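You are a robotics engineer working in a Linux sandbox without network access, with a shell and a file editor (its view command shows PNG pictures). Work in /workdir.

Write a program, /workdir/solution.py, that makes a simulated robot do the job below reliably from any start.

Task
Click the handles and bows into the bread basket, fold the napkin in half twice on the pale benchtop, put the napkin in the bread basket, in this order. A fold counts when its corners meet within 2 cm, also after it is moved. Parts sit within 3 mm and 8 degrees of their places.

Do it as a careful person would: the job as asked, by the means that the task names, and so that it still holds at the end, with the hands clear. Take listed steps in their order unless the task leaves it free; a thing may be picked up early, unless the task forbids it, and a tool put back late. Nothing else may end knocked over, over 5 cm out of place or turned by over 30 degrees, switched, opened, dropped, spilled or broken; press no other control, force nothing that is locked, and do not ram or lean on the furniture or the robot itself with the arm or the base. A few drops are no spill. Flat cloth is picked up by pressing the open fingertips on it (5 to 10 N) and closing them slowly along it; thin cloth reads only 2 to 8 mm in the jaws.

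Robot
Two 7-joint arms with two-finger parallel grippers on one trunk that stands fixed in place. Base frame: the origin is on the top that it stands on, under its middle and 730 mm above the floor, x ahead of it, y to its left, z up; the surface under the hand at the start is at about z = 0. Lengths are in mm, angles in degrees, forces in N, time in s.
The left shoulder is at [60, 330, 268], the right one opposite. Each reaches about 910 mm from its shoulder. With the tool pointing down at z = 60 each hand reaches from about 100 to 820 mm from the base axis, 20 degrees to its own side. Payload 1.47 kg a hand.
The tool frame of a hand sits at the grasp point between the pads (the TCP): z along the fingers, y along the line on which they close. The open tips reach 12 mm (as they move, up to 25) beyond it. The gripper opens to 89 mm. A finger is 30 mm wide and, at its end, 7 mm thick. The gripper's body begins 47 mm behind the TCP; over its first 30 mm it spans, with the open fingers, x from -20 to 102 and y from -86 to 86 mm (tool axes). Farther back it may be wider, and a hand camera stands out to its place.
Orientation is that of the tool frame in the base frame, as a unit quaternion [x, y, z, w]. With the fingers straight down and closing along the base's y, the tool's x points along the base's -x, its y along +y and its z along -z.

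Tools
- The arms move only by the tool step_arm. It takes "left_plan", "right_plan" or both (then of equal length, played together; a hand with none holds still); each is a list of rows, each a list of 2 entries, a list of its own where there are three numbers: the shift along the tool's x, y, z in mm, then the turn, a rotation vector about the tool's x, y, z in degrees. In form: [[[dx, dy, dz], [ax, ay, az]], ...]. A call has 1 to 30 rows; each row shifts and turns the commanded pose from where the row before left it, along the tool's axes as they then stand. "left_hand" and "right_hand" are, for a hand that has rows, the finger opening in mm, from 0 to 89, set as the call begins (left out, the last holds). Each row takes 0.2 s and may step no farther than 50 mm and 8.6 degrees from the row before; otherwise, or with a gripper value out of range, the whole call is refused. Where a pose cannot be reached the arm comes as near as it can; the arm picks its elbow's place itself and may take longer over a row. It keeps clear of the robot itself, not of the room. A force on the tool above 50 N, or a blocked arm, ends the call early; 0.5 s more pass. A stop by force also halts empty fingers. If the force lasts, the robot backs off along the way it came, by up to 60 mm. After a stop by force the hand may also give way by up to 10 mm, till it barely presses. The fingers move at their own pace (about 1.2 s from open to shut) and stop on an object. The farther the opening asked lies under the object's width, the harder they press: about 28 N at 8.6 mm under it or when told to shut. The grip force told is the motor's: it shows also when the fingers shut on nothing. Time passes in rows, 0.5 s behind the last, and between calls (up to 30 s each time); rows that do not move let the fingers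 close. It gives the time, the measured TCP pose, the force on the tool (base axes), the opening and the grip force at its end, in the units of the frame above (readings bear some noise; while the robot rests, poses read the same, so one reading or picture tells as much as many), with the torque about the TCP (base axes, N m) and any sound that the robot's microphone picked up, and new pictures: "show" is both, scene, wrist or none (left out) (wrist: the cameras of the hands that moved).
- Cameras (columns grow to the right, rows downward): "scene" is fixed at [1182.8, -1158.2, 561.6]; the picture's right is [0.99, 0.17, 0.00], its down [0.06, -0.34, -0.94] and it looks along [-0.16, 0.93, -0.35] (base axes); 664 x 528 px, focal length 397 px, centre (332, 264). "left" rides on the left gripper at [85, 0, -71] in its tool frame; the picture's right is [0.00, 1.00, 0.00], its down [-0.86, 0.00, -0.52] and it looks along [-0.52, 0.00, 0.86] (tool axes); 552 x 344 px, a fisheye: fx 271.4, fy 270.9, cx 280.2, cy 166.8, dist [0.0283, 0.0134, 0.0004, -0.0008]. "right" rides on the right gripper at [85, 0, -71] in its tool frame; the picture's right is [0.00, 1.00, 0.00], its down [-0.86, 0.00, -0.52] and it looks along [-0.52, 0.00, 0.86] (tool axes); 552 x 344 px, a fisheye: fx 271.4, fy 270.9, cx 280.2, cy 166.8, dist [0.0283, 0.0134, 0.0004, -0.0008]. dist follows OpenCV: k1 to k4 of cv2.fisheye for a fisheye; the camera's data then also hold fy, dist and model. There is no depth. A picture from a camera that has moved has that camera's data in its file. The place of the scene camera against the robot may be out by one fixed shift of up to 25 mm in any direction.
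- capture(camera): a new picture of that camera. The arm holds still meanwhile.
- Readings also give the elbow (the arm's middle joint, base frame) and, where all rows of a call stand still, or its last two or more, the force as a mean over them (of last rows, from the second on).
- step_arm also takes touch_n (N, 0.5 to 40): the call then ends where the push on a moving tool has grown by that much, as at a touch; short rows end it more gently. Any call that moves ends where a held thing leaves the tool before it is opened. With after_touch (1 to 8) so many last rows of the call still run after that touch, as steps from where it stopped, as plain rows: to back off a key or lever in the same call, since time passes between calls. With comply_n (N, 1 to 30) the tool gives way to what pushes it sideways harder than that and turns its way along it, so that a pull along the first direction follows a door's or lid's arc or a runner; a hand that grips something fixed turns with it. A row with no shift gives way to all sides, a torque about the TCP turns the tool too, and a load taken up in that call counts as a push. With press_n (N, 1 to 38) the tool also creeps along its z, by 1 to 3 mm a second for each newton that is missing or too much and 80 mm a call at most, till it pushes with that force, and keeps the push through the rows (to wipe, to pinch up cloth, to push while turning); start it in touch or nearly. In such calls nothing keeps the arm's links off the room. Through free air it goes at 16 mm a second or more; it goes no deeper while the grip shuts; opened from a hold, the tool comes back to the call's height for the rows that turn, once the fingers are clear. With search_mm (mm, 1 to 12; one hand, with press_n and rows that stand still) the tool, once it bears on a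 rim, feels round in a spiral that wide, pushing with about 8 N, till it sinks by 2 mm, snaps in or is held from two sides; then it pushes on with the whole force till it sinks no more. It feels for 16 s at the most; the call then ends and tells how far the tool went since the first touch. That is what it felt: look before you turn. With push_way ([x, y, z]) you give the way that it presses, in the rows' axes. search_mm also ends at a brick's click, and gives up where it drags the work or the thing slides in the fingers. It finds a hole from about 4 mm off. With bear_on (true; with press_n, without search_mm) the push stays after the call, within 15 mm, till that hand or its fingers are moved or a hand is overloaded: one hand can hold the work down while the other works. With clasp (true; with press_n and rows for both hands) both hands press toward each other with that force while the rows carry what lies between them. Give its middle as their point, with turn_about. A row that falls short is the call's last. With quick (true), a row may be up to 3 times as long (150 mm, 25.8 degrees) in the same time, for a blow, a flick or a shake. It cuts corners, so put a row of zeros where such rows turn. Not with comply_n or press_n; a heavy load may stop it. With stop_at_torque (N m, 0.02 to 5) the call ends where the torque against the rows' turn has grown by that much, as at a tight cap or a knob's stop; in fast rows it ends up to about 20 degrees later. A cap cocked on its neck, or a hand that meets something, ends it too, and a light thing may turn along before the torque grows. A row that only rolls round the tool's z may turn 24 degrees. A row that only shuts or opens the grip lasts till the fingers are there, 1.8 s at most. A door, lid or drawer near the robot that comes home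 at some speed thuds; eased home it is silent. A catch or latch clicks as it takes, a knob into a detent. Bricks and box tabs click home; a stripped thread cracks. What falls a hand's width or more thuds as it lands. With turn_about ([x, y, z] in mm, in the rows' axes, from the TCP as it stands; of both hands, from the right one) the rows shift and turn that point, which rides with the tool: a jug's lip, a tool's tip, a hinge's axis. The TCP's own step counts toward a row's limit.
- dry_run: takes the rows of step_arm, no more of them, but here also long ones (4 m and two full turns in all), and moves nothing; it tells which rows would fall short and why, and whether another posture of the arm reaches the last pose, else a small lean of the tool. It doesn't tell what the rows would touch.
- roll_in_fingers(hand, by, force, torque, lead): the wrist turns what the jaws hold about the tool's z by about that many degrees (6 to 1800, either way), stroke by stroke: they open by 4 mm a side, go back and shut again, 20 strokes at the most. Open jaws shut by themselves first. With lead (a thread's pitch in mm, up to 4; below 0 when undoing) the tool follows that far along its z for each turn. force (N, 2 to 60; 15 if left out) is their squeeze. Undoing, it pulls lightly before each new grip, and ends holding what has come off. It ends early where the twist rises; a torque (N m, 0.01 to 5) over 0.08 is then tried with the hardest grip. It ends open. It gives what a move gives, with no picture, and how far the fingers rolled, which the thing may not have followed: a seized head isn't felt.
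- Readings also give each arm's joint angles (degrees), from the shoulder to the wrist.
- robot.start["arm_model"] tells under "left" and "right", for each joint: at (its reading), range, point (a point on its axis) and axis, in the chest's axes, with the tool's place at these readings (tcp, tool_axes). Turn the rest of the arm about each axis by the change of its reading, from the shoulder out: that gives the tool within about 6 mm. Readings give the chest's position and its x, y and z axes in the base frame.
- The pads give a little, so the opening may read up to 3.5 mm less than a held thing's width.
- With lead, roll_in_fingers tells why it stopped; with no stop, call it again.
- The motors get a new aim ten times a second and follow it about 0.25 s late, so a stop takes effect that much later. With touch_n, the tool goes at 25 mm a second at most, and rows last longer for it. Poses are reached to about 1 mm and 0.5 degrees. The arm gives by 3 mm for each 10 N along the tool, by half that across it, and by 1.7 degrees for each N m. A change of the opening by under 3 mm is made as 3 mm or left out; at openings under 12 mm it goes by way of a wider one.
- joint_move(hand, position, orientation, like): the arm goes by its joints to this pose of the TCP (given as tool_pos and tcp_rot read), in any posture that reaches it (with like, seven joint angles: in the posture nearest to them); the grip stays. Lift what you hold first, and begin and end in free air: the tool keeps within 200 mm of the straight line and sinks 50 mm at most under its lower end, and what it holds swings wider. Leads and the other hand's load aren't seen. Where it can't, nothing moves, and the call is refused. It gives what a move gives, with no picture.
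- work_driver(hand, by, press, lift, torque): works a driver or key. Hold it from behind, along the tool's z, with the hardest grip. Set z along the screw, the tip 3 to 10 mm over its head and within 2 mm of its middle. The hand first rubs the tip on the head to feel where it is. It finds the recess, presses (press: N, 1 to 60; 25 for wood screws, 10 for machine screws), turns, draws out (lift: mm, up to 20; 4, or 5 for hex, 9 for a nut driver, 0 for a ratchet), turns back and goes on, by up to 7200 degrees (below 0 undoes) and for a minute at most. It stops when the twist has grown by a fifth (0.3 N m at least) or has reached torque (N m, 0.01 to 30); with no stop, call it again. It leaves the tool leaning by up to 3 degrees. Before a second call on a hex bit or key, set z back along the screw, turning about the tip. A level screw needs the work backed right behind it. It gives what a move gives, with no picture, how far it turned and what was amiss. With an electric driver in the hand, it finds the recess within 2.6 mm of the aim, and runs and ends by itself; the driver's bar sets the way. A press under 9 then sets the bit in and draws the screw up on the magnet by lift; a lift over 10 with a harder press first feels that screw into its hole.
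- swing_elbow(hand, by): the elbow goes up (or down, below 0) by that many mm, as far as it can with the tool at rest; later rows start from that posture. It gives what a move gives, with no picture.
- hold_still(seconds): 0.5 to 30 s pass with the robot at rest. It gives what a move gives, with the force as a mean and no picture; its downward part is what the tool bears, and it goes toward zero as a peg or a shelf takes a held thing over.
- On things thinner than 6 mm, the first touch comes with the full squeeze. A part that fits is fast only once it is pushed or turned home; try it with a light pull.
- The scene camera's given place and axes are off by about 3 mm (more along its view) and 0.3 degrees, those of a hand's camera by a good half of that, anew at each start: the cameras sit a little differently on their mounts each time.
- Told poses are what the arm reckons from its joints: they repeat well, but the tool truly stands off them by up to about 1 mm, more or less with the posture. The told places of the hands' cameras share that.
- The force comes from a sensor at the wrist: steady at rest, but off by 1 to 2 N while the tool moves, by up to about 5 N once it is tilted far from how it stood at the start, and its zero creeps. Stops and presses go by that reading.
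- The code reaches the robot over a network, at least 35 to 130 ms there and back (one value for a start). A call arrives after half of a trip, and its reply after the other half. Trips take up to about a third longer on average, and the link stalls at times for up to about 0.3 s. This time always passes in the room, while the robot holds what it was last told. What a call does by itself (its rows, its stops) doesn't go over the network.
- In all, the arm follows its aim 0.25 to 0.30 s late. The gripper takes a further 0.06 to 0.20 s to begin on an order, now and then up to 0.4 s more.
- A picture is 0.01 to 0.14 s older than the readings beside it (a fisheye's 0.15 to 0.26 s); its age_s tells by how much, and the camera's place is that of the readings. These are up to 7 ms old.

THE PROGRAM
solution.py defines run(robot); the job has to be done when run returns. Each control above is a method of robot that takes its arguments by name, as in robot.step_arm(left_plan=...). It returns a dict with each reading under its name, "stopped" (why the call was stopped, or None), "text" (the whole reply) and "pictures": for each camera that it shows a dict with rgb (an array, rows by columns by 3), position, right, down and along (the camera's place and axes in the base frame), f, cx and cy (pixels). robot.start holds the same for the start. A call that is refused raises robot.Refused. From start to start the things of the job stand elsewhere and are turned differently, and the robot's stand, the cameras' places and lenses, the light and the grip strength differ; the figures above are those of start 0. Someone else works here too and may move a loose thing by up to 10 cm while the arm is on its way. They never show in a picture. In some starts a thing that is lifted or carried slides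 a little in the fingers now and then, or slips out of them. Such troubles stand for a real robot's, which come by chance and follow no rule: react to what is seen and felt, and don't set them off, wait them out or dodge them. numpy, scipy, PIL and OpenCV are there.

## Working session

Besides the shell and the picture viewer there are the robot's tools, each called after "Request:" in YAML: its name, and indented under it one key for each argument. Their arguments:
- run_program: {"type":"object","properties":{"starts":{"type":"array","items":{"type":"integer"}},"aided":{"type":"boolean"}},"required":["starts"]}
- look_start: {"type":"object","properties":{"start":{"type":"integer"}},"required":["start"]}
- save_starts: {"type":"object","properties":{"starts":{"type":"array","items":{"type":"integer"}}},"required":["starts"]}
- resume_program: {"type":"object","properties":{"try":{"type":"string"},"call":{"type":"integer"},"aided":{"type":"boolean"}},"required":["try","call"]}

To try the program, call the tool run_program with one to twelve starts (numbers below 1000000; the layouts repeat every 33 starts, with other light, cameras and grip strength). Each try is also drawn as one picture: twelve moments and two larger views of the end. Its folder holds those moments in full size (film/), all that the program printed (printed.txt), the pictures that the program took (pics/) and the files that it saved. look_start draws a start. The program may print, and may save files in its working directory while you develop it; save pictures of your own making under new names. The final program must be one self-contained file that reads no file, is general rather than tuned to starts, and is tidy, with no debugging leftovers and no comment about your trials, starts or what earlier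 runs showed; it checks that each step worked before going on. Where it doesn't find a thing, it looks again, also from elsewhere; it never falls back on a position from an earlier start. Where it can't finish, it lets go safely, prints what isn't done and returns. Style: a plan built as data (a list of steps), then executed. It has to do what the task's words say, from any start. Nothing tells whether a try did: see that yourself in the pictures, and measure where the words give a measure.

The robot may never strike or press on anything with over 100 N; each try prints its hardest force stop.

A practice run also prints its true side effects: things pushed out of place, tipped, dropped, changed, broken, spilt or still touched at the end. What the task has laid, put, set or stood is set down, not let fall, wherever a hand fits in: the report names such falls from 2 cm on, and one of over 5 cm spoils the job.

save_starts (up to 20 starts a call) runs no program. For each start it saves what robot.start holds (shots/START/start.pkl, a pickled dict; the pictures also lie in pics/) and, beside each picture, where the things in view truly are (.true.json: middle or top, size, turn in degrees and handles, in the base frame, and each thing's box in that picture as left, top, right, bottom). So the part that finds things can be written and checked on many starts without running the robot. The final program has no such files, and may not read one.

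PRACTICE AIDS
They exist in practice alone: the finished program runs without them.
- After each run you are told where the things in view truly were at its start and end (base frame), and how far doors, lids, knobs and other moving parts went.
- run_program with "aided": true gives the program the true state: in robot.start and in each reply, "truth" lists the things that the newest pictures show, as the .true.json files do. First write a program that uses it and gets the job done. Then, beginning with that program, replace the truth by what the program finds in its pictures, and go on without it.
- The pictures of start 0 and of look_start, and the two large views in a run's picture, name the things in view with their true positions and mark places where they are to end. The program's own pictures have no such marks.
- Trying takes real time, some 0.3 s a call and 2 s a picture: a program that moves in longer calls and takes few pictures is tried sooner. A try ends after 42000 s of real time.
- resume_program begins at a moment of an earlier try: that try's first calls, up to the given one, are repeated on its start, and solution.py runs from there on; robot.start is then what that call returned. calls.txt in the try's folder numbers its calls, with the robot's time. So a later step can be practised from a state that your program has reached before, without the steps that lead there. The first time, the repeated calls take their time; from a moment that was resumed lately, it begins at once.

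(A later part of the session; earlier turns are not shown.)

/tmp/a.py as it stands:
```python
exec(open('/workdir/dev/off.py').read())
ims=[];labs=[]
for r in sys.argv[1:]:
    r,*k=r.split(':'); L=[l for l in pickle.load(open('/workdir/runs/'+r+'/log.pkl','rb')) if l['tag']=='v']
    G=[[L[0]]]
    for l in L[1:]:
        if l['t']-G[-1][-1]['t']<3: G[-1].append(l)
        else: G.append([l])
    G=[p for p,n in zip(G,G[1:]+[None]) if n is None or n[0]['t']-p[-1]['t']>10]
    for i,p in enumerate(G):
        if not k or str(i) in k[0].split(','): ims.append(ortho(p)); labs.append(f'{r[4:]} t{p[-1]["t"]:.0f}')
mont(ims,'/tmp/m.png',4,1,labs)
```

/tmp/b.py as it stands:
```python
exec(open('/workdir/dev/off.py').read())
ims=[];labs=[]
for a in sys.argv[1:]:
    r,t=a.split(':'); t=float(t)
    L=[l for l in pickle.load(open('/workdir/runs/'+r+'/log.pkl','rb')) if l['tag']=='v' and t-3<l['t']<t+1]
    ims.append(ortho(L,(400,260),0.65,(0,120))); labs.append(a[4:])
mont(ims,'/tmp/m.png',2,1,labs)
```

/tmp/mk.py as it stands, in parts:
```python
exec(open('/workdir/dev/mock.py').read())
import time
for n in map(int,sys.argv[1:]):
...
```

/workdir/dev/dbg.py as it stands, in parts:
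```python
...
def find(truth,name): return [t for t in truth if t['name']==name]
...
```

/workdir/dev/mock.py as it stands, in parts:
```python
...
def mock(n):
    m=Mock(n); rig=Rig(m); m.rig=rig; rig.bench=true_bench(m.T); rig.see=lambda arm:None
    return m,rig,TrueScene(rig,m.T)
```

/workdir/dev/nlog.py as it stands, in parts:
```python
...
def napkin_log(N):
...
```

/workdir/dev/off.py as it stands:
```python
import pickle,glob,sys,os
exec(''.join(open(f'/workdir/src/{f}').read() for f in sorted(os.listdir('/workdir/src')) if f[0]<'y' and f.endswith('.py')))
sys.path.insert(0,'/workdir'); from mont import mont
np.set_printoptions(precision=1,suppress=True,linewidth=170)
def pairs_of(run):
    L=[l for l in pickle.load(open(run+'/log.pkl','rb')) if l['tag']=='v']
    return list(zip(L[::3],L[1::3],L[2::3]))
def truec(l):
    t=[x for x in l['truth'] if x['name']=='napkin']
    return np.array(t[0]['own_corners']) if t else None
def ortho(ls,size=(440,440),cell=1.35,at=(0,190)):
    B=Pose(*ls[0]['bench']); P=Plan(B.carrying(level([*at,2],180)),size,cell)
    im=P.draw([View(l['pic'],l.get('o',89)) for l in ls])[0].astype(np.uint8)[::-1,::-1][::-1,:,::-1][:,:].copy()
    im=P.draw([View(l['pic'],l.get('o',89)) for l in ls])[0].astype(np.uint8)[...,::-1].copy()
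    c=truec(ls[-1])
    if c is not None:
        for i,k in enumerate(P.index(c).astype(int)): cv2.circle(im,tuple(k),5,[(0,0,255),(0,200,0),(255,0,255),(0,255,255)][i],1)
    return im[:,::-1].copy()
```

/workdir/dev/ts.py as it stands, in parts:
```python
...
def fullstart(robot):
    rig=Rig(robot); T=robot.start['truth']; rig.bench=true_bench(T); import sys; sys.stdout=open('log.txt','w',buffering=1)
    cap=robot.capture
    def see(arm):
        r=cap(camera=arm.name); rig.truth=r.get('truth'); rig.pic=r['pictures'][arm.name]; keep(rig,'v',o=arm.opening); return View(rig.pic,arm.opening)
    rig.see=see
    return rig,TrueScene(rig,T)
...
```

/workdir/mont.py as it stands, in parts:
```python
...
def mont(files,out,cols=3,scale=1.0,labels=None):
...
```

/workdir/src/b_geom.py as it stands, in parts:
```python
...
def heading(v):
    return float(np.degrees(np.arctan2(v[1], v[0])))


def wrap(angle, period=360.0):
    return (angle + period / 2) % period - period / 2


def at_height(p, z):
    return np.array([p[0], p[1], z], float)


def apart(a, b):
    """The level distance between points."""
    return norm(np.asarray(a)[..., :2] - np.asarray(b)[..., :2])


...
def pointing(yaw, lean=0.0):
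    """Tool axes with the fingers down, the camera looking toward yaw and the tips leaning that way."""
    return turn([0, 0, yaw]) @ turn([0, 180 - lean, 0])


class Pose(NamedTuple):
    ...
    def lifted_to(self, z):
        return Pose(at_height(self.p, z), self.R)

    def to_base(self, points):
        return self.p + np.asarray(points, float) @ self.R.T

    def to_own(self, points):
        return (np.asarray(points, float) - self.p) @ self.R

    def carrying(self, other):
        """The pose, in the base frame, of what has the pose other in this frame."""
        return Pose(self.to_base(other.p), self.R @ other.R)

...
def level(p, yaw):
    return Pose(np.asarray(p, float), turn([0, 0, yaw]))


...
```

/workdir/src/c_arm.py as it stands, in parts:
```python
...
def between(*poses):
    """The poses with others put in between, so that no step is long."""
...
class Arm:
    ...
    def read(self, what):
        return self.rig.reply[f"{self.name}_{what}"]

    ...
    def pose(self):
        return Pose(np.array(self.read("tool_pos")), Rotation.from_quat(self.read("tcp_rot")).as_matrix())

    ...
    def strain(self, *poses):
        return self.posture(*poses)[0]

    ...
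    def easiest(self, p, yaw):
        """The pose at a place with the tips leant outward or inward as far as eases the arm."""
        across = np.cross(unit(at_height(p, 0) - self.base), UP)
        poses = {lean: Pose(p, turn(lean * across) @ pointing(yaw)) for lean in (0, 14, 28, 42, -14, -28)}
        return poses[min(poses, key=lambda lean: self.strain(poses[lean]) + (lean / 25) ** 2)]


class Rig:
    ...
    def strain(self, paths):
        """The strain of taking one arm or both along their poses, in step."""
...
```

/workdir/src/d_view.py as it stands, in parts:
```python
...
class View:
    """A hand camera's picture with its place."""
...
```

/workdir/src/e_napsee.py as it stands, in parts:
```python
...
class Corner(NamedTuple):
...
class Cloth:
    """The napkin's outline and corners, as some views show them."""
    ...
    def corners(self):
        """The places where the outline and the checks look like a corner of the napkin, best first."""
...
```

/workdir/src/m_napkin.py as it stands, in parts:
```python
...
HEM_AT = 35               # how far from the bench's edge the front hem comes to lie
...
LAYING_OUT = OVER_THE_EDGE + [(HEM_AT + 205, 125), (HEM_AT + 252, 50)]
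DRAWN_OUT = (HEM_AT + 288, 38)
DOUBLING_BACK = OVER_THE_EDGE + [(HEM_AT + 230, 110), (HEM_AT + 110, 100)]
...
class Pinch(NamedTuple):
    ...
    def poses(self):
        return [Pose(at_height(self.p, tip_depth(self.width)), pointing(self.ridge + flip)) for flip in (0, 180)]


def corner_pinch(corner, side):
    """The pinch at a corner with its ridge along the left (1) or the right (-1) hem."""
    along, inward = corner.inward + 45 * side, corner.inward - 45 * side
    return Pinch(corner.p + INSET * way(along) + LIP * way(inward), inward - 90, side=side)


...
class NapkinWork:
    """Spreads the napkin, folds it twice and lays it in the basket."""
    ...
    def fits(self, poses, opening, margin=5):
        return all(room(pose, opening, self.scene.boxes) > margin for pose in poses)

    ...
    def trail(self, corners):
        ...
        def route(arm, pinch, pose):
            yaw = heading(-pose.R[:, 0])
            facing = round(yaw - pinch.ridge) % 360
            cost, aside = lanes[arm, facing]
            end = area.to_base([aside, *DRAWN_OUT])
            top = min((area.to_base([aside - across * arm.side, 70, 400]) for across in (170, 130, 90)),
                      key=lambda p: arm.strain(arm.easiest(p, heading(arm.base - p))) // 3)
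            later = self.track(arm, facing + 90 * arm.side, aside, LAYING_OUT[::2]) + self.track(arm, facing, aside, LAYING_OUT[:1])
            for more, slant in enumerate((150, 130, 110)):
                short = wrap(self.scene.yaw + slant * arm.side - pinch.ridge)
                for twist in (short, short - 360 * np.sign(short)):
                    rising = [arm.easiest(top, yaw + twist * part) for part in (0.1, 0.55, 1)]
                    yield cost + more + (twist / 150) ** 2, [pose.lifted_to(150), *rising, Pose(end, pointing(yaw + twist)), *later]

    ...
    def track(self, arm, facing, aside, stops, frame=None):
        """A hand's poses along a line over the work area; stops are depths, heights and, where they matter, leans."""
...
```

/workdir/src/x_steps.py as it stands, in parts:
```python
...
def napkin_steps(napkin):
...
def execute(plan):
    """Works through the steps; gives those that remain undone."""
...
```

```bash
cd /workdir && python3 - <<'EOF'
s=open('src/m_napkin.py').read()
def rep(a,b):
    global s
    assert a in s,a
    s=s.replace(a,b)
rep('''            end = area.to_base([aside, *DRAWN_OUT])
''','')
rep('''                    yield cost + more + (twist / 150) ** 2, [pose.lifted_to(150), *rising, Pose(end, pointing(yaw + twist)), *later]''','''                    end = self.track(arm, facing + slant * arm.side, aside, [DRAWN_OUT])
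                    yield cost + more + (twist / 150) ** 2, [pose.lifted_to(150), *rising, *end, *later]''')
rep("DRAWN_OUT = (HEM_AT + 288, 38)","DRAWN_OUT = (HEM_AT + 288, 38, 0)")
open('src/m_napkin.py','w').write(s)
EOF
cat >> /tmp/mk.py <<'EOF'
EOF
sed -i 's|^import time|import time\n_sw=Rig.swing_to\ndef sw(self,arm,pose,*on):\n    try: _sw(self,arm,pose,*on)\n    except Setback as e:\n        if "in the way" in str(e):\n            st=arm.posture(pose,*on)[1]; o=self.other(arm); print("\\n",np.degrees(arm.joints),np.degrees(st[0]),[round(gap(arm.balls(q)[2:],o.balls(o.joints)[2:])) for q in np.linspace(arm.joints,st[0],12)])\n        raise\nRig.swing_to=sw|' /tmp/mk.py; (python3 /tmp/mk.py 2 > /tmp/o1 2>&1 &  python3 /tmp/mk.py 14 > /tmp/o2 2>&1; wait); cat /tmp/o1 /tmp/o2 | cut -c1-330 | uniq
```

```text
2 [[3.3, 110.0], [8.3, 110.0], [3.4, -110.0], [2.1, -110.0]]
 [  28.8   11.1   13.9   87.9   -2.7   81.4 -137.2] [ 76.1  31.4  -0.   80.2  -0.   68.4 129.2] [277, 226, 188, 165, 156, 142, 108, 77, 43, 10, -22, -49]
  pinch r [-98. 377.] ways [(1.6, [0, 90])]  pinch l [  6. 130.] ways [(2.2, [0, 180])]  pinch l [-118.   49.] ok 14s
14 [[2.2, 110.0], [12, 110], [12, -110], [12, -110]] FAIL no hand can take the napkin where it lies
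```

```bash
cd /workdir && cat > /tmp/d.py <<'EOF'
exec(open('/workdir/dev/mock.py').read())
m,rig,scene=mock(14); N=NapkinWork(scene); B=rig.bench; L,R=rig.arms
c=np.array(find(m.T,'napkin')[0]['own_corners']); mid=at_height(scene.napkin_at,0); print(B.to_own(mid))
for i in (0,2,3):
    k=Corner(at_height(c[i],0),heading(mid-c[i]),0,0.985); p=corner_pinch(k,1)
    print(i,B.to_own(p.p),[(round(wrap(heading(-q.R[:,0])-scene.yaw)),N.fits([q],32),round(float(L.strain(q)),1),round(float(L.strain(q.lifted_to(150),q)),1)) for q in p.poses()])
for facing in (0,180):
  for slant in (150,130,110):
    end=N.track(L,facing+slant,110,[DRAWN_OUT]); top=L.easiest(B.to_base([-60,70,400]),scene.yaw+facing+slant)
    later=N.track(L,facing+90,110,LAYING_OUT[::2])+N.track(L,facing,110,LAYING_OUT[:1])
    print(facing,slant,B.to_own(end[0].p),N.fits(between(top,*end),30),N.fits(between(*end,*later),30),round(float(L.strain(top,*end)),1),round(float(L.strain(top,*end,*later)),1))
EOF
python3 /tmp/d.py; sed -n '/def trail/,/^    # ---- with both/p' src/m_napkin.py
```

```text
[ 40. 398.   0.]
0 [  3.2 281.9   0. ] [(-66, True, 0.1, inf), (114, True, 0.3, 0.3)]
2 [127.1 483.6   0. ] [(87, True, inf, inf), (-93, True, inf, inf)]
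3 [ -1.2 404.3   0. ] [(-152, True, inf, inf), (28, True, inf, inf)]
0 150 [110. 323.  62.] True True 1.3 1.3
0 130 [110. 323.  62.] True True 0.8 0.8
0 110 [110. 323.  38.] True True 0.5 0.5
180 150 [110. 323.  38.] True True 0.2 8.7
180 130 [110. 323.  38.] True True 0.3 8.7
180 110 [110. 323.  38.] True True 0.5 8.7
    def trail(self, corners):
        """Lifts the napkin by a corner and trails it over the bench: the hem square to the pleat comes to lie straight."""
        area, cloth = self.scene.area, self.cloth
        pinches = [(150 * max(0, 0.98 - corner.score), corner_pinch(corner, side)) for corner in corners[:3] for side in (1, -1)]
        rim = cloth.outline[area.to_own(cloth.outline)[:, 1] > 10][::15]
        tips = rim[np.argsort(-apart(rim, cloth.middle))]
        pinches += [(25 + 2 * rank, cloth.pinch_near(p)) for rank, p in enumerate(tips[::max(1, len(tips) // 10)])]
        lanes = {(arm, facing): self.lane(arm, facing) for arm in self.rig.arms for facing in (0, 180)}

        def route(arm, pinch, pose):
            yaw = heading(-pose.R[:, 0])
            facing = round(yaw - pinch.ridge) % 360
            cost, aside = lanes[arm, facing]
            top = min((area.to_base([aside - across * arm.side, 70, 400]) for across in (170, 130, 90)),
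                      key=lambda p: arm.strain(arm.easiest(p, heading(arm.base - p))) // 3)
            later = self.track(arm, facing + 90 * arm.side, aside, LAYING_OUT[::2]) + self.track(arm, facing, aside, LAYING_OUT[:1])
            for more, slant in enumerate((150, 130, 110)):
                short = wrap(self.scene.yaw + slant * arm.side - pinch.ridge)
                for twist in (short, short - 360 * np.sign(short)):
                    rising = [arm.easiest(top, yaw + twist * part) for part in (0.1, 0.55, 1)]
                    end = self.track(arm, facing + slant * arm.side, aside, [DRAWN_OUT])
                    yield cost + more + (twist / 150) ** 2, [pose.lifted_to(150), *rising, *end, *later]

        arm, onward = self.take_single(pinches, route)
        self.carry({arm: onward[:5]}, stride=26)
        self.scene.napkin_at = (onward[3].p + onward[4].p) / 2
        facing = round(heading(-onward[-1].R[:, 0]) - self.scene.yaw) % 360
        return arm, facing, lanes[arm, facing][1]

    # ---- with both hands
```

```bash
cd /workdir && cat > dev/g2.py <<'EOF'
@guarded
def run(robot):
    rig,scene=fullstart(robot); N=NapkinWork(scene); napkin_log(N)
    plan=[s._replace(tries=3 if i==0 else 1) for i,s in enumerate(napkin_steps(N))]
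    print('LEFT',[s.goal for s in execute(plan)],rig.reply['t'])
EOF
cp /tmp/mk.py dev/mk_mock.py; cp /tmp/a.py dev/va.py; cp /tmp/b.py dev/vb.py
./mk.sh dev/dbg.py dev/ts.py dev/nlog.py dev/g2.py; cat dev/nlog.py | tail -12
```

```text
        except IndexError: return 'not in truth'
    wrapm(N,'look',lambda r,*a: print('  NAP',tru(),'area %.2f'%(N.cloth.area/NAPKIN**2),'rect',N.cloth.rectangle(N.scene.yaw)[1].round()))
    ag=G['agreeing']
    def lag(*a):
        cs=ag(*a); print('   seen',[(which(rig,c.p),round(float(c.score),3)) for c in cs]); return cs
    G['agreeing']=lag
    wrapm(N,'pinch',lambda r,a,p,w: print('   pinch',a.name[0],which(rig,p.p),rig.bench.to_own(p.p)[:2].round(),a.opening))
    wrapm(N,'let_go',None,lambda arms,o=34,rise=70,**k: rise==20 and print('   bad pinch',arms[0].opening))
    wrapm(N,'ways_abreast',lambda r,*k: r or print('   no way'))
    wrapm(N,'approach',lambda r,*k: r or print('   approach failed'))
    wrapm(N,'hang',lambda r,*k: r and print('   hang span %.0f'%N.hold.span,list(N.hold.facings.values()),[a.opening for a in rig.arms]))
    wrapm(N,'lower_corner',lambda r,a: print('   lower',r and (which(rig,r.p),round(float(r.score),2)),tru() if a.side<0 else ''))
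```

Request:
run_program:
  starts: [2,13,7,4,14,17,18,20]
  aided: true

```text
start 2: the program ran to its end; ended at 301 s after 152 calls; force stops 0; side effects: none; picture: runs/041_start2/film.png
truly, at the start (base frame, mm): rope handle middle [731.0, -373.0, 44.0], turned 126.0 degrees; rope handle middle [701.0, -332.0, 44.0], turned 126.0 degrees; twine bow middle [543.0, -222.0, 19.0], turned 71.0 degrees; twine bow middle [664.0, -223.0, 25.0], turned 126.0 degrees; twine bow middle [607.0, -160.0, 11.0], turned -169.0 degrees; napkin middle [341.0, -247.0, 12.0], its own corners [[486.0, -210.0, 1.0], [415.0, -236.0, 1.0], [180.0, -270.0, 1.0], [381.0, -323.0, 1.0]], 30% lying open; pale benchtop top [276.0, -247.0, 0.0], turned 135.0 degrees; bread basket top [187.0, 103.0, 5.0], turned 135.0 degrees; bread basket middle [187.0, 103.0, 23.0], turned 135.0 degrees; handle board middle [666.0, -284.0, 11.0], turned 126.0 degrees
truly, at the end (base frame, mm): rope handle middle [731.0, -373.0, 44.0], turned 126.0 degrees; rope handle middle [701.0, -332.0, 44.0], turned 126.0 degrees; twine bow middle [543.0, -222.0, 19.0], turned 71.0 degrees; twine bow middle [664.0, -223.0, 25.0], turned 126.0 degrees; twine bow middle [607.0, -160.0, 11.0], turned -169.0 degrees; napkin middle [153.0, 86.0, 14.0], its own corners [[254.0, 70.0, 8.0], [251.0, 74.0, 8.0], [264.0, 108.0, 9.0], [239.0, 90.0, 6.0]], 23% lying open; pale benchtop top [276.0, -247.0, 0.0], turned 135.0 degrees; bread basket top [187.0, 103.0, 5.0], turned 135.0 degrees; bread basket middle [187.0, 103.0, 23.0], turned 135.0 degrees

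start 13: the program ran to its end; ended at 298 s after 140 calls; force stops 0; side effects: none; picture: runs/041_start13/film.png
truly, at the start (base frame, mm): rope handle middle [762.0, -318.0, 44.0], turned 160.0 degrees; rope handle middle [714.0, -302.0, 44.0], turned 160.0 degrees; twine bow middle [643.0, -343.0, 18.0], turned 46.0 degrees; twine bow middle [622.0, -232.0, 25.0], turned 160.0 degrees; twine bow middle [538.0, -259.0, 20.0], turned -121.0 degrees; napkin middle [331.0, -230.0, 14.0], its own corners [[470.0, -168.0, 1.0], [417.0, -215.0, 1.0], [173.0, -256.0, 1.0], [355.0, -283.0, 1.0]], 26% lying open; pale benchtop top [276.0, -247.0, 0.0], turned 135.0 degrees; bread basket top [187.0, 103.0, 5.0], turned 135.0 degrees; bread basket middle [187.0, 103.0, 23.0], turned 135.0 degrees
truly, at the end (base frame, mm): rope handle middle [762.0, -318.0, 44.0], turned 160.0 degrees; rope handle middle [714.0, -302.0, 44.0], turned 160.0 degrees; twine bow middle [643.0, -343.0, 18.0], turned 46.0 degrees; twine bow middle [622.0, -232.0, 25.0], turned 160.0 degrees; twine bow middle [538.0, -259.0, 20.0], turned -121.0 degrees; napkin middle [164.0, 103.0, 11.0], its own corners [[274.0, 93.0, 6.0], [267.0, 110.0, 9.0], [257.0, 108.0, 6.0], [266.0, 97.0, 6.0]], 26% lying open; pale benchtop top [276.0, -247.0, 0.0], turned 135.0 degrees; bread basket top [187.0, 103.0, 5.0], turned 135.0 degrees; bread basket middle [187.0, 103.0, 23.0], turned 135.0 degrees

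start 7: the program ran to its end; ended at 280 s after 129 calls; force stops 0; side effects: none; picture: runs/041_start7/film.png
truly, at the start (base frame, mm): rope handle middle [721.0, -382.0, 44.0], turned 132.0 degrees; rope handle middle [687.0, -345.0, 44.0], turned 132.0 degrees; twine bow middle [609.0, -350.0, 19.0], turned 145.0 degrees; twine bow middle [604.0, -179.0, 19.0], turned 117.0 degrees; twine bow middle [693.0, -240.0, 10.0], turned -51.0 degrees; napkin middle [346.0, -124.0, 12.0], its own corners [[492.0, -112.0, 3.0], [425.0, -129.0, 1.0], [180.0, -153.0, 1.0], [352.0, -189.0, 1.0]], 26% lying open; pale benchtop top [276.0, -247.0, 0.0], turned 135.0 degrees; bread basket top [187.0, 103.0, 5.0], turned 135.0 degrees; bread basket middle [187.0, 103.0, 23.0], turned 135.0 degrees; wound flower pot middle [283.0, -657.0, 38.0], turned 135.0 degrees; handle board middle [647.0, -301.0, 11.0], turned 132.0 degrees
truly, at the end (base frame, mm): rope handle middle [721.0, -382.0, 44.0], turned 132.0 degrees; rope handle middle [687.0, -345.0, 44.0], turned 132.0 degrees; twine bow middle [609.0, -350.0, 19.0], turned 145.0 degrees; twine bow middle [604.0, -179.0, 19.0], turned 117.0 degrees; twine bow middle [693.0, -240.0, 10.0], turned -51.0 degrees; napkin middle [434.0, -85.0, 2.0], its own corners [[247.0, -57.0, 7.0], [430.0, 131.0, 3.0], [649.0, -89.0, 10.0], [470.0, -273.0, 11.0]], 89% lying open; pale benchtop top [276.0, -247.0, 0.0], turned 135.0 degrees; bread basket top [187.0, 103.0, 5.0], turned 135.0 degrees; bread basket middle [187.0, 103.0, 23.0], turned 135.0 degrees; handle board middle [647.0, -301.0, 11.0], turned 132.0 degrees; wound flower pot middle [283.0, -657.0, 38.0], turned 135.0 degrees

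start 4: the program ran to its end; ended at 323 s after 165 calls; force stops 0; side effects: none; picture: runs/041_start4/film.png
truly, at the start (base frame, mm): rope handle middle [410.0, -567.0, 44.0], turned 91.0 degrees; rope handle middle [409.0, -517.0, 44.0], turned 91.0 degrees; twine bow middle [339.0, -362.0, 17.0], turned -45.0 degrees; twine bow middle [473.0, -417.0, 19.0], turned -103.0 degrees; twine bow middle [445.0, -322.0, 19.0], turned -47.0 degrees; napkin middle [241.0, -151.0, 15.0], its own corners [[370.0, -219.0, 1.0], [311.0, -204.0, 1.0], [131.0, -47.0, 1.0], [212.0, -187.0, 7.0]], 24% lying open; pale benchtop top [170.0, -120.0, 0.0], turned 90.0 degrees; bread basket top [355.0, 190.0, 5.0], turned 90.0 degrees; handle board middle [408.0, -457.0, 11.0], turned 91.0 degrees; bread basket middle [355.0, 190.0, 23.0], turned 90.0 degrees
truly, at the end (base frame, mm): rope handle middle [410.0, -567.0, 44.0], turned 91.0 degrees; rope handle middle [409.0, -517.0, 44.0], turned 91.0 degrees; twine bow middle [339.0, -362.0, 17.0], turned -45.0 degrees; twine bow middle [473.0, -417.0, 19.0], turned -103.0 degrees; twine bow middle [446.0, -322.0, 19.0], turned -49.0 degrees; napkin middle [445.0, -188.0, 4.0], its own corners [[526.0, -140.0, 1.0], [507.0, -110.0, 4.0], [516.0, -92.0, 1.0], [513.0, -118.0, 1.0]], 28% lying open; pale benchtop top [170.0, -120.0, 0.0], turned 90.0 degrees; bread basket top [355.0, 190.0, 5.0], turned 90.0 degrees; handle board middle [408.0, -457.0, 11.0], turned 91.0 degrees; bread basket middle [355.0, 190.0, 23.0], turned 90.0 degrees

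start 14: the program ran to its end; ended at 375 s after 155 calls; force stops 0; side effects: none; picture: runs/041_start14/film.png
truly, at the start (base frame, mm): rope handle middle [344.0, -665.0, 44.0], turned 103.0 degrees; rope handle middle [332.0, -616.0, 44.0], turned 103.0 degrees; twine bow middle [238.0, -565.0, 14.0], turned -91.0 degrees; twine bow middle [249.0, -427.0, 10.0], turned -38.0 degrees; twine bow middle [326.0, -433.0, 19.0], turned 169.0 degrees; napkin middle [72.0, -180.0, 13.0], its own corners [[213.0, -233.0, 9.0], [148.0, -230.0, 1.0], [-28.0, -67.0, 1.0], [51.0, -247.0, 1.0]], 30% lying open; pale benchtop top [70.0, -220.0, 0.0], turned 90.0 degrees; bread basket top [255.0, 90.0, 5.0], turned 90.0 degrees; bread basket middle [255.0, 90.0, 23.0], turned 90.0 degrees; lantern foot middle [-215.0, -665.0, 83.0], turned 90.0 degrees; handle board middle [319.0, -558.0, 11.0], turned 103.0 degrees
truly, at the end (base frame, mm): rope handle middle [344.0, -665.0, 44.0], turned 103.0 degrees; rope handle middle [332.0, -616.0, 44.0], turned 103.0 degrees; twine bow middle [238.0, -565.0, 14.0], turned -91.0 degrees; twine bow middle [249.0, -427.0, 10.0], turned -38.0 degrees; twine bow middle [326.0, -433.0, 19.0], turned 169.0 degrees; napkin middle [307.0, -140.0, 16.0], its own corners [[305.0, -75.0, 1.0], [325.0, -165.0, 0.0], [389.0, -57.0, 1.0], [219.0, -198.0, 1.0]], 22% lying open; pale benchtop top [70.0, -220.0, 0.0], turned 90.0 degrees; bread basket top [255.0, 90.0, 5.0], turned 90.0 degrees; bread basket middle [255.0, 90.0, 23.0], turned 90.0 degrees; handle board middle [319.0, -558.0, 11.0], turned 103.0 degrees

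start 17: the program ran to its end; ended at 222 s after 114 calls; force stops 0; side effects: none; picture: runs/041_start17/film.png
truly, at the start (base frame, mm): rope handle middle [399.0, -200.0, 44.0], turned 99.0 degrees; rope handle middle [392.0, -151.0, 44.0], turned 99.0 degrees; twine bow middle [305.0, 10.0, 19.0], turned 176.0 degrees; twine bow middle [409.0, -37.0, 25.0], turned 99.0 degrees; twine bow middle [418.0, 35.0, 19.0], turned 180.0 degrees; napkin middle [253.0, 190.0, 14.0], its own corners [[396.0, 155.0, 1.0], [322.0, 159.0, 1.0], [102.0, 259.0, 1.0], [259.0, 126.0, 1.0]], 31% lying open; pale benchtop top [120.0, 230.0, 0.0], turned 90.0 degrees; bread basket top [305.0, 540.0, 5.0], turned 90.0 degrees; bread basket middle [305.0, 540.0, 23.0], turned 90.0 degrees; handle board middle [382.0, -92.0, 11.0], turned 99.0 degrees
truly, at the end (base frame, mm): rope handle middle [399.0, -200.0, 44.0], turned 99.0 degrees; rope handle middle [392.0, -151.0, 44.0], turned 99.0 degrees; twine bow middle [305.0, 10.0, 19.0], turned 176.0 degrees; twine bow middle [409.0, -37.0, 25.0], turned 99.0 degrees; twine bow middle [418.0, 35.0, 19.0], turned 180.0 degrees; napkin middle [401.0, 136.0, 6.0], its own corners [[483.0, 211.0, 1.0], [455.0, 221.0, 4.0], [465.0, 214.0, 1.0], [469.0, 180.0, 1.0]], 25% lying open; pale benchtop top [120.0, 230.0, 0.0], turned 90.0 degrees; bread basket top [305.0, 540.0, 5.0], turned 90.0 degrees; handle board middle [382.0, -92.0, 11.0], turned 99.0 degrees; dyed twine ball middle [-105.0, 795.0, 31.0], turned -50.0 degrees

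start 18: the program ran to its end; ended at 445 s after 219 calls; force stops 0; side effects: none; picture: runs/041_start18/film.png
truly, at the start (base frame, mm): rope handle middle [329.0, -607.0, 44.0], turned 88.0 degrees; rope handle middle [331.0, -557.0, 44.0], turned 88.0 degrees; twine bow middle [326.0, -526.0, 19.0], turned 7.0 degrees; twine bow middle [378.0, -370.0, 19.0], turned 17.0 degrees; twine bow middle [310.0, -363.0, 19.0], turned 42.0 degrees; napkin middle [131.0, -168.0, 16.0], its own corners [[252.0, -235.0, 1.0], [198.0, -221.0, 1.0], [-18.0, -93.0, 1.0], [117.0, -208.0, 9.0]], 26% lying open; pale benchtop top [120.0, -170.0, 0.0], turned 90.0 degrees; bread basket top [305.0, 140.0, 5.0], turned 90.0 degrees; handle board middle [333.0, -497.0, 11.0], turned 88.0 degrees; bread basket middle [305.0, 140.0, 23.0], turned 90.0 degrees
truly, at the end (base frame, mm): rope handle middle [329.0, -607.0, 44.0], turned 88.0 degrees; rope handle middle [331.0, -557.0, 44.0], turned 88.0 degrees; twine bow middle [326.0, -526.0, 19.0], turned 7.0 degrees; twine bow middle [378.0, -370.0, 19.0], turned 17.0 degrees; twine bow middle [310.0, -363.0, 19.0], turned 42.0 degrees; napkin middle [283.0, 155.0, 11.0], its own corners [[348.0, 74.0, 11.0], [349.0, 87.0, 6.0], [346.0, 75.0, 6.0], [361.0, 77.0, 14.0]], 25% lying open; pale benchtop top [120.0, -170.0, 0.0], turned 90.0 degrees; bread basket top [305.0, 140.0, 5.0], turned 90.0 degrees; bread basket middle [305.0, 140.0, 23.0], turned 90.0 degrees

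start 20: the program ran to its end; ended at 356 s after 172 calls; force stops 0; side effects: bb cloth is still touched; picture: runs/041_start20/film.png
truly, at the start (base frame, mm): rope handle middle [370.0, -499.0, 44.0], turned 86.0 degrees; rope handle middle [374.0, -449.0, 44.0], turned 86.0 degrees; twine bow middle [415.0, -258.0, 16.0], turned -160.0 degrees; twine bow middle [417.0, -341.0, 25.0], turned 86.0 degrees; twine bow middle [346.0, -246.0, 10.0], turned -64.0 degrees; napkin middle [241.0, -78.0, 14.0], its own corners [[370.0, -173.0, 1.0], [303.0, -131.0, 1.0], [110.0, 34.0, 1.0], [184.0, -138.0, 1.0]], 29% lying open; pale benchtop top [120.0, -70.0, 0.0], turned 90.0 degrees; bread basket top [305.0, 240.0, 5.0], turned 90.0 degrees; bread basket middle [305.0, 240.0, 23.0], turned 90.0 degrees; handle board middle [378.0, -389.0, 11.0], turned 86.0 degrees
truly, at the end (base frame, mm): rope handle middle [370.0, -499.0, 44.0], turned 86.0 degrees; rope handle middle [374.0, -449.0, 44.0], turned 86.0 degrees; twine bow middle [405.0, -240.0, 14.0], turned -157.0 degrees; twine bow middle [417.0, -341.0, 25.0], turned 86.0 degrees; twine bow middle [348.0, -246.0, 10.0], turned -79.0 degrees; napkin middle [402.0, -171.0, 13.0], its own corners [[461.0, -99.0, 1.0], [463.0, -103.0, 1.0], [493.0, -135.0, 1.0], [468.0, -98.0, 3.0]], 19% lying open; pale benchtop top [120.0, -70.0, 0.0], turned 90.0 degrees; bread basket top [305.0, 240.0, 5.0], turned 90.0 degrees; handle board middle [378.0, -389.0, 11.0], turned 86.0 degrees; bread basket middle [305.0, 240.0, 23.0], turned 90.0 degrees
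```

```bash
cd /workdir && for s in 2 13 7 4 14 17 18 20; do echo "== $s"; grep -v "no way" runs/041_start$s/log.txt | sed 's/ area .* rect/ /; s/^ *//' | cut -c1-150; done
```

```text
== 2
NAP t21 [[-122,225,1],[-91,294,1],[52,484,1],[-128,379,1]] d[76,312,154,237,93,208]  [126. 296.]
seen [('c2:3', 0.987), ('c3:3', 0.984), ('c0:2', 0.925)]
pinch r c3:29 [-102.  392.] 1.9
NAP t71 [[-14,117,1],[13,66,1],[2,206,1],[-101,337,1]] d[59,90,236,140,295,167]  [169. 321.]
pinch l c0:33 [ 16. 131.] 1.9
hang span 285 [0, 90] [1.9, 1.9]
seen []
setback (spread the napkin): no second corner lies ready
NAP t135 [[-68,34,1],[185,145,42],[83,274,2],[-182,323,1]] d[279,284,311,169,409,270]  [304. 309.]
seen [('c3:7', 0.973), ('c0:2', 0.972)]
pinch l c0:30 [-53.  60.] 1.9
pinch r c3:23 [-159.  320.] 1.9
hang span 288 [0, -180] [1.9, 1.9]
done: spread the napkin
lower ('c1:3', 0.99) 
lower ('c2:3', 0.97) t181 [[162,139,63],[163,37,3],[-140,35,1],[-154,137,65]] d[119,325,316,303,338,121]
NAP t212 [[170,37,2],[166,27,2],[-144,49,1],[-144,37,1]] d[10,313,313,310,310,11]  [318. 155.]
done: fold the napkin in half
pinch r c2:167 [ 12. 109.] 3.3
NAP t249 [[24,46,1],[29,56,1],[-27,63,1],[-19,80,2]] d[10,54,54,56,54,18]  [153. 161.]
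done: fold it in half again
bad pinch 10.7
pinch r c3:92 [-99. 124.] 4.1
NAP t301 [[240,191,8],[245,191,8],[260,157,9],[264,188,6]] d[5,39,25,36,20,31]  [162. 171.]
setback (lay it in the basket): the napkin is not well inside the basket
LEFT ['lay it in the basket'] 301.3
== 13
NAP t12 [[-81,207,1],[-77,278,1],[66,479,1],[-81,370,1]] d[71,310,163,247,92,184]  [108. 301.]
seen [('c2:3', 0.986), ('c3:6', 0.917), ('c0:3', 0.901)]
pinch r c3:24 [-60. 380.] 2.4
NAP t68 [[-17,123,21],[40,77,3],[54,204,1],[-115,339,1]] d[76,110,238,128,305,216]  [153. 321.]
pinch l c2:31 [ 30. 185.] 1.9
hang span 221 [0, 90] [1.9, 2.4]
seen []
setback (spread the napkin): no second corner lies ready
NAP t132 [[-23,53,2],[118,196,2],[88,185,1],[-138,333,1]] d[201,173,303,32,290,270]  [283. 300.]
seen [('c0:4', 0.98), ('c3:2', 0.946)]
pinch l c0:26 [-8. 75.] 1.9
pinch r c3:29 [-109.  326.] 1.6
hang span 281 [0, -180] [1.9, 1.6]
done: spread the napkin
lower ('c1:5', 0.98) 
lower ('c2:5', 0.98) t182 [[156,137,64],[137,31,3],[-169,46,4],[-156,140,57]] d[124,342,311,307,317,109]
NAP t215 [[141,26,3],[139,32,1],[-170,47,1],[-170,43,1]] d[6,312,312,310,310,4]  [319. 156.]
done: fold the napkin in half
pinch r c2:166 [-13. 101.] 2.7
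NAP t256 [[23,40,1],[28,55,2],[25,71,1],[11,51,1]] d[16,31,16,17,18,25]  [169. 171.]
done: fold it in half again
pinch r c3:140 [-106.  128.] 3.5
NAP t297 [[242,161,6],[259,154,9],[264,162,6],[250,164,6]] d[19,23,9,11,13,14]  [168. 168.]
done: lay it in the basket
LEFT [] 297.4
== 7
NAP t12 [[-57,152,3],[-22,211,1],[134,401,1],[-13,305,1]] d[69,315,160,246,94,176]  [ 99. 299.]
seen [('c3:4', 0.965), ('c2:3', 0.932), ('c0:3', 0.893)]
pinch r c3:27 [ 13. 312.] 2.5
NAP t61 [[-97,121,4],[-14,184,2],[45,226,1],[-93,346,2]] d[104,177,225,73,180,182]  [149. 190.]
pinch l c1:11 [-21. 176.] 2.1
hang span 220 [90, 90] [2.1, 2.5]
seen [('c0:3', 0.976), ('c3:67', 0.954)]
setback (spread the napkin): no second corner lies ready
NAP t119 [[-72,78,3],[80,286,1],[-1,169,1],[-138,347,1]] d[258,116,277,142,226,224]  [254. 254.]
seen [('c0:4', 0.972), ('c3:2', 0.97)]
pinch r c3:29 [-112.  335.] 2.1
NAP t169 [[-55,223,1],[62,92,3],[16,186,1],[-93,341,1]] d[175,80,124,105,293,189]  [155. 302.]
pinch l c2:25 [ 34. 170.] 2.1
hang span 257 [0, 90] [2.1, 2.1]
seen []
setback (spread the napkin): no second corner lies ready
NAP t229 [[-7,63,2],[129,236,3],[45,171,2],[-167,331,1]] d[220,120,311,106,310,266]  [269. 303.]
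seen [('c0:3', 0.974), ('c3:3', 0.973)]
pinch l c0:28 [ 6. 88.] 2.5
pinch r c3:29 [-138.  325.] 2.5
hang span 291 [0, 180] [2.5, 2.5]
setback (spread the napkin): the hands do not hold the two ends of a hem
LEFT ['spread the napkin', 'fold the napkin in half', 'fold it in half again', 'lay it in the basket'] 279.9
== 4
NAP t12 [[-99,200,1],[-84,259,1],[73,439,1],[-67,358,7]] d[61,294,161,239,101,162]  [ 97. 286.]
seen [('c2:4', 0.981), ('c2:114', 0.952), ('c0:3', 0.898), ('c2:70', 0.888)]
pinch l c2:33 [ 40. 440.] 2.0
NAP t64 [[-104,36,3],[49,180,1],[97,340,26],[-8,199,17]] d[210,365,190,169,62,176]  [146. 369.]
pinch r c3:67 [-11. 132.] 2.4
hang span 259 [90, 180] [2.4, 2.4]
seen []
setback (spread the napkin): no second corner lies ready
NAP t124 [[-152,291,1],[-28,92,1],[148,338,1],[-83,188,1]] d[234,304,124,302,111,275]  [342. 222.]
seen [('c1:3', 0.977)]
pinch l c1:27 [-25. 118.] 2.0
NAP t174 [[27,179,1],[95,337,27],[-17,234,1],[-28,28,10]] d[174,70,161,154,333,206]  [173. 353.]
pinch r c0:56 [-29. 170.] 2.0
hang span 252 [90, 0] [2.0, 2.0]
seen [('c0:4', 0.968)]
pinch r c0:26 [12. 81.] 2.4
hang span 282 [0, 180] [2.0, 2.4]
done: spread the napkin
lower ('c2:3', 0.98) 
lower ('c3:1', 0.96) t246 [[-153,141,63],[157,141,63],[148,29,3],[-161,38,1]] d[310,327,120,127,340,309]
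NAP t277 [[-160,37,5],[144,30,2],[149,30,1],[-159,27,1]] d[304,309,11,5,303,308]  [317. 157.]
done: fold the napkin in half
bad pinch 8.0
pinch l c0:167 [ -8. 105.] 2.7
NAP t323 [[-20,44,1],[10,63,4],[28,54,1],[2,57,1]] d[36,49,26,20,10,26]  [180. 160.]
setback (fold it in half again): the napkin measures [180. 160.] and is not folded square
LEFT ['fold it in half again', 'lay it in the basket'] 322.8
== 14
NAP t12 [[-13,257,9],[-10,322,1],[153,498,1],[-27,419,1]] d[66,293,163,240,98,197]  [135. 298.]
seen [('c2:1', 0.988), ('c3:4', 0.972), ('c0:2', 0.893)]
bad pinch 0.0
pinch l c1:56 [ 45. 313.] 1.7
NAP t80 [[133,246,18],[32,140,25],[29,84,1],[-41,213,1]] d[147,193,178,61,106,147]  [219. 187.]
pinch r c1:34 [ 56. 116.] 2.5
hang span 299 [90, 0] [1.7, 2.5]
seen [('c3:5', 0.979)]
pinch r c3:26 [ 72. 109.] 2.0
hang span 258 [0, 0] [1.7, 2.0]
setback (spread the napkin): the hands do not hold the two ends of a hem
NAP t177 [[147,257,6],[107,144,1],[-96,44,1],[-135,295,3]] d[120,323,285,226,285,254]  [258. 262.]
seen [('c2:1', 0.98), ('c0:73', 0.869)]
pinch l c0:42 [114. 283.] 2.8
NAP t239 [[107,304,41],[13,186,46],[-77,122,5],[-47,226,1]] d[151,261,177,118,85,108]  [109. 278.]
pinch r c3:49 [-40. 178.] 2.5
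hang span 232 [90, 0] [2.8, 2.0]
seen []
setback (spread the napkin): no second corner lies ready
NAP t296 [[88,316,26],[-65,248,25],[-190,303,2],[24,159,1]] d[167,279,171,138,128,258]  [296. 174.]
seen [('c3:24', 0.97), ('c1:70', 0.939)]
pinch l c3:25 [ 43. 175.] 3.6
NAP t342 [[-38,167,1],[-42,27,1],[-7,199,1],[98,325,18]] d[140,45,209,176,330,165]  [314. 192.]
pinch r c0:32 [-69. 174.] 2.0
!! step_arm 365.1 stopped in row 9 (right hand): the held thing left the tool; the commanded pose is now the measured one
setback (spread the napkin): the napkin has left the fingers
LEFT ['spread the napkin', 'fold the napkin in half', 'fold it in half again', 'lay it in the basket'] 375.3
== 17
NAP t12 [[-75,124,1],[-71,198,1],[29,418,1],[-104,261,1]] d[74,312,140,242,71,206]  [125. 297.]
seen [('c2:4', 0.985), ('c3:3', 0.933), ('c0:3', 0.909)]
pinch r c3:30 [-84. 283.] 2.1
NAP t58 [[-20,193,1],[37,56,2],[1,288,4],[-122,344,1]] d[148,97,182,235,329,135]  [189. 349.]
pinch l c0:49 [ 18. 161.] 2.1
hang span 279 [90, 90] [2.4, 2.1]
seen [('c0:1', 0.986), ('c1:107', 0.917)]
pinch l c0:29 [-72.  62.] 2.1
hang span 274 [-180, 180] [2.1, 2.1]
done: spread the napkin
lower ('c1:5', 0.97) 
lower ('c2:2', 0.98) t129 [[153,141,62],[139,51,3],[-167,57,1],[-137,121,64]] d[109,336,291,306,291,95]
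NAP t158 [[138,48,1],[142,72,3],[-167,33,1],[-148,33,2]] d[24,305,286,311,293,19]  [320. 156.]
done: fold the napkin in half
bad pinch 9.3
bad pinch 10.8
pinch l c3:154 [-20. 118.] 4.5
NAP t222 [[-19,37,1],[-9,65,4],[-16,55,1],[-50,51,1]] d[30,18,34,13,43,34]  [161. 162.]
done: fold it in half again
setback (lay it in the basket): no hand can take the napkin where it lies
LEFT ['lay it in the basket'] 221.5
== 18
NAP t12 [[-65,268,1],[-51,322,1],[77,538,1],[-38,403,9]] d[56,305,138,251,82,178]  [103. 291.]
seen [('c2:5', 0.983), ('c0:5', 0.867)]
pinch l c0:26 [-41. 278.] 2.8
NAP t61 [[97,352,36],[17,274,1],[-44,140,8],[35,234,1]] d[117,256,138,147,44,123]  [117. 278.]
pinch r c2:34 [-12. 130.] 2.5
hang span 300 [90, 90] [2.5, 2.5]
seen [('c1:8', 0.941), ('c2:93', 0.857), ('c0:64', 0.834)]
pinch r c1:22 [  4. 131.] 2.5
hang span 290 [0, 0] [2.5, 2.5]
setback (spread the napkin): the hands do not hold the two ends of a hem
NAP t154 [[125,258,20],[-162,282,2],[-118,35,2],[133,127,2]] d[289,330,132,251,333,267]  [309. 267.]
seen [('c2:6', 0.959), ('c3:41', 0.929), ('c1:16', 0.908)]
pinch l c3:11 [136. 116.] 1.5
NAP t196 [[1,168,2],[-53,30,23],[43,211,1],[132,326,7]] d[150,60,205,206,349,146]  [343. 182.]
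pinch r c0:51 [-45. 190.] 2.5
hang span 235 [90, 0] [1.5, 2.5]
seen [('c2:3', 0.966), ('c0:42', 0.922), ('c1:74', 0.914)]
pinch r c2:27 [47. 99.] 2.0
hang span 248 [0, 0] [1.5, 2.0]
setback (spread the napkin): the hands do not hold the two ends of a hem
NAP t289 [[161,36,7],[-145,40,2],[-133,302,7],[117,243,9]] d[306,396,212,262,332,257]  [302. 286.]
seen [('c1:7', 0.983), ('c2:20', 0.966), ('c0:6', 0.961)]
pinch l c0:25 [145.  55.] 2.0
pinch r c1:24 [-130.   59.] 1.5
hang span 276 [0, -180] [2.0, 1.5]
done: spread the napkin
lower ('c3:4', 0.97) 
lower ('c2:5', 0.98) t336 [[159,143,71],[-145,132,55],[-170,43,3],[137,25,1]] d[305,351,139,106,306,308]
NAP t363 [[135,41,4],[-165,58,6],[-173,37,3],[139,25,1]] d[300,308,17,23,306,312]  [316. 158.]
done: fold the napkin in half
pinch l c1:157 [-15. 104.] 2.8
NAP t398 [[27,63,14],[-3,79,1],[22,63,1],[28,65,2]] d[36,14,12,30,34,6]  [171. 163.]
done: fold it in half again
pinch r c1:112 [-106.  123.] 4.5
NAP t445 [[244,172,11],[257,171,6],[245,174,6],[247,159,14]] d[14,5,14,12,18,17]  [165. 169.]
done: lay it in the basket
LEFT [] 444.8
== 20
NAP t12 [[-103,150,1],[-61,217,1],[104,410,1],[-68,336,1]] d[79,332,189,254,119,187]  [118. 311.]
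seen [('c0:2', 0.938), ('c3:2', 0.929)]
pinch l c0:29 [-78. 166.] 1.6
NAP t61 [[85,339,29],[-25,248,3],[-104,106,2],[6,197,1]] d[145,301,165,162,60,143]  [123. 346.]
pinch r c3:48 [-23. 158.] 2.5
hang span 235 [90, 180] [1.9, 2.5]
seen []
setback (spread the napkin): no second corner lies ready
NAP t122 [[117,343,1],[-73,158,1],[-216,185,12],[-63,110,3]] d[265,369,294,146,49,171]  [340. 204.]
seen [('c3:2', 0.976)]
pinch l c1:26 [-57. 137.] 1.9
NAP t164 [[4,201,1],[-5,56,1],[5,240,1],[95,342,29]] d[145,39,170,184,304,139]  [162. 339.]
pinch r c0:63 [ 13. 138.] 1.6
hang span 228 [90, 0] [1.9, 1.6]
seen [('c2:2', 0.982), ('c1:64', 0.92), ('c0:24', 0.92)]
pinch r c2:27 [42. 59.] 1.9
hang span 281 [0, -180] [1.9, 1.9]
done: spread the napkin
lower ('c0:2', 0.98) 
lower ('c1:2', 0.98) t244 [[153,34,1],[-153,36,5],[-155,138,64],[159,136,66]] d[306,331,121,118,333,314]
NAP t275 [[154,34,1],[-154,36,2],[-154,37,3],[156,35,2]] d[308,308,2,1,310,310]  [318. 148.]
done: fold the napkin in half
pinch l c0:169 [  1. 106.] 2.8
NAP t311 [[24,56,1],[17,57,1],[-21,32,1],[20,48,2]] d[7,51,9,45,10,44]  [163. 159.]
done: fold it in half again
bad pinch 8.4
bad pinch 10.5
bad pinch 9.6
setback (lay it in the basket): the fingers did not get hold of the napkin
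LEFT ['lay it in the basket'] 355.5
```

```bash
cd /workdir && cat > /tmp/d.py <<'EOF'
exec(open('/workdir/dev/off.py').read())
ims=[];labs=[]
for r,t0,t1 in (('2',100,128),('13',100,125),('7',195,222),('4',95,117),('20',92,115),('14',265,290)):
    L=[l for l in pickle.load(open(f'/workdir/runs/041_start{r}/log.pkl','rb')) if t0<l['t']<t1][:3]
    B=Pose(*L[0]['bench']); c=truec(L[-1]); V=[View(l['pic'],l['o']) for l in L]
    ims.append(L[1]['pic']['rgb'][:,60:500,::-1].copy()); labs.append(r)
    fr=B.carrying(level([-110 if r in('2','13','7') else 110,67,0],0)); out=[]
    for v in V:
        try: out.append([(int(apart(c,k.p).min()),round(float(k.score),2)) for k in Cloth([v],fr,(440,440)).corners()[:2]])
        except Setback as e: out.append(str(e))
    print(r,[l['t'] for l in L],out)
mont(ims,'/tmp/m.png',3,1,labs)
EOF
python3 /tmp/d.py; awk '$2>205 && $2<232' runs/041_start13/calls.txt | tr '\n' ';'
```

```text
2 [113.3, 114.9, 116.4] [[(52, 0.91), (1, 0.91)], [(54, 0.91), (60, 0.9)], [(58, 0.94), (110, 0.9)]]
13 [112.0, 113.4, 115.1] [[(91, 0.93), (4, 0.91)], [(46, 0.91), (98, 0.86)], [(51, 0.94), (117, 0.85)]]
7 [209.1, 210.4, 211.7] [[(59, 0.92), (13, 0.91)], [(75, 0.93), (62, 0.92)], [(74, 0.93), (126, 0.9)]]
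4 [105.7, 107.0, 108.4] [[(6, 0.99), (135, 0.91)], 'the napkin is not in view', 'the napkin is not in view']
20 [101.5, 103.0, 104.4] ['the napkin is not in view', 'the napkin is not in view', [(60, 0.92), (59, 0.88)]]
14 [275.5, 277.1, 278.6] ['the napkin is not in view', 'the napkin is not in view', 'the napkin is not in view']
90 205.2 s step_arm;91 205.4 s capture;92 207.1 s step_arm;93 207.2 s capture;94 209.7 s joint_move;95 210.8 s step_arm;96 211.0 s capture;97 213.5 s step_arm;98 214.6 s step_arm;99 214.8 s capture;100 219.6 s joint_move;101 221.7 s joint_move;102 221.9 s dry_run;103 223.6 s step_arm;104 226.3 s step_arm;105 227.6 s step_arm;
```

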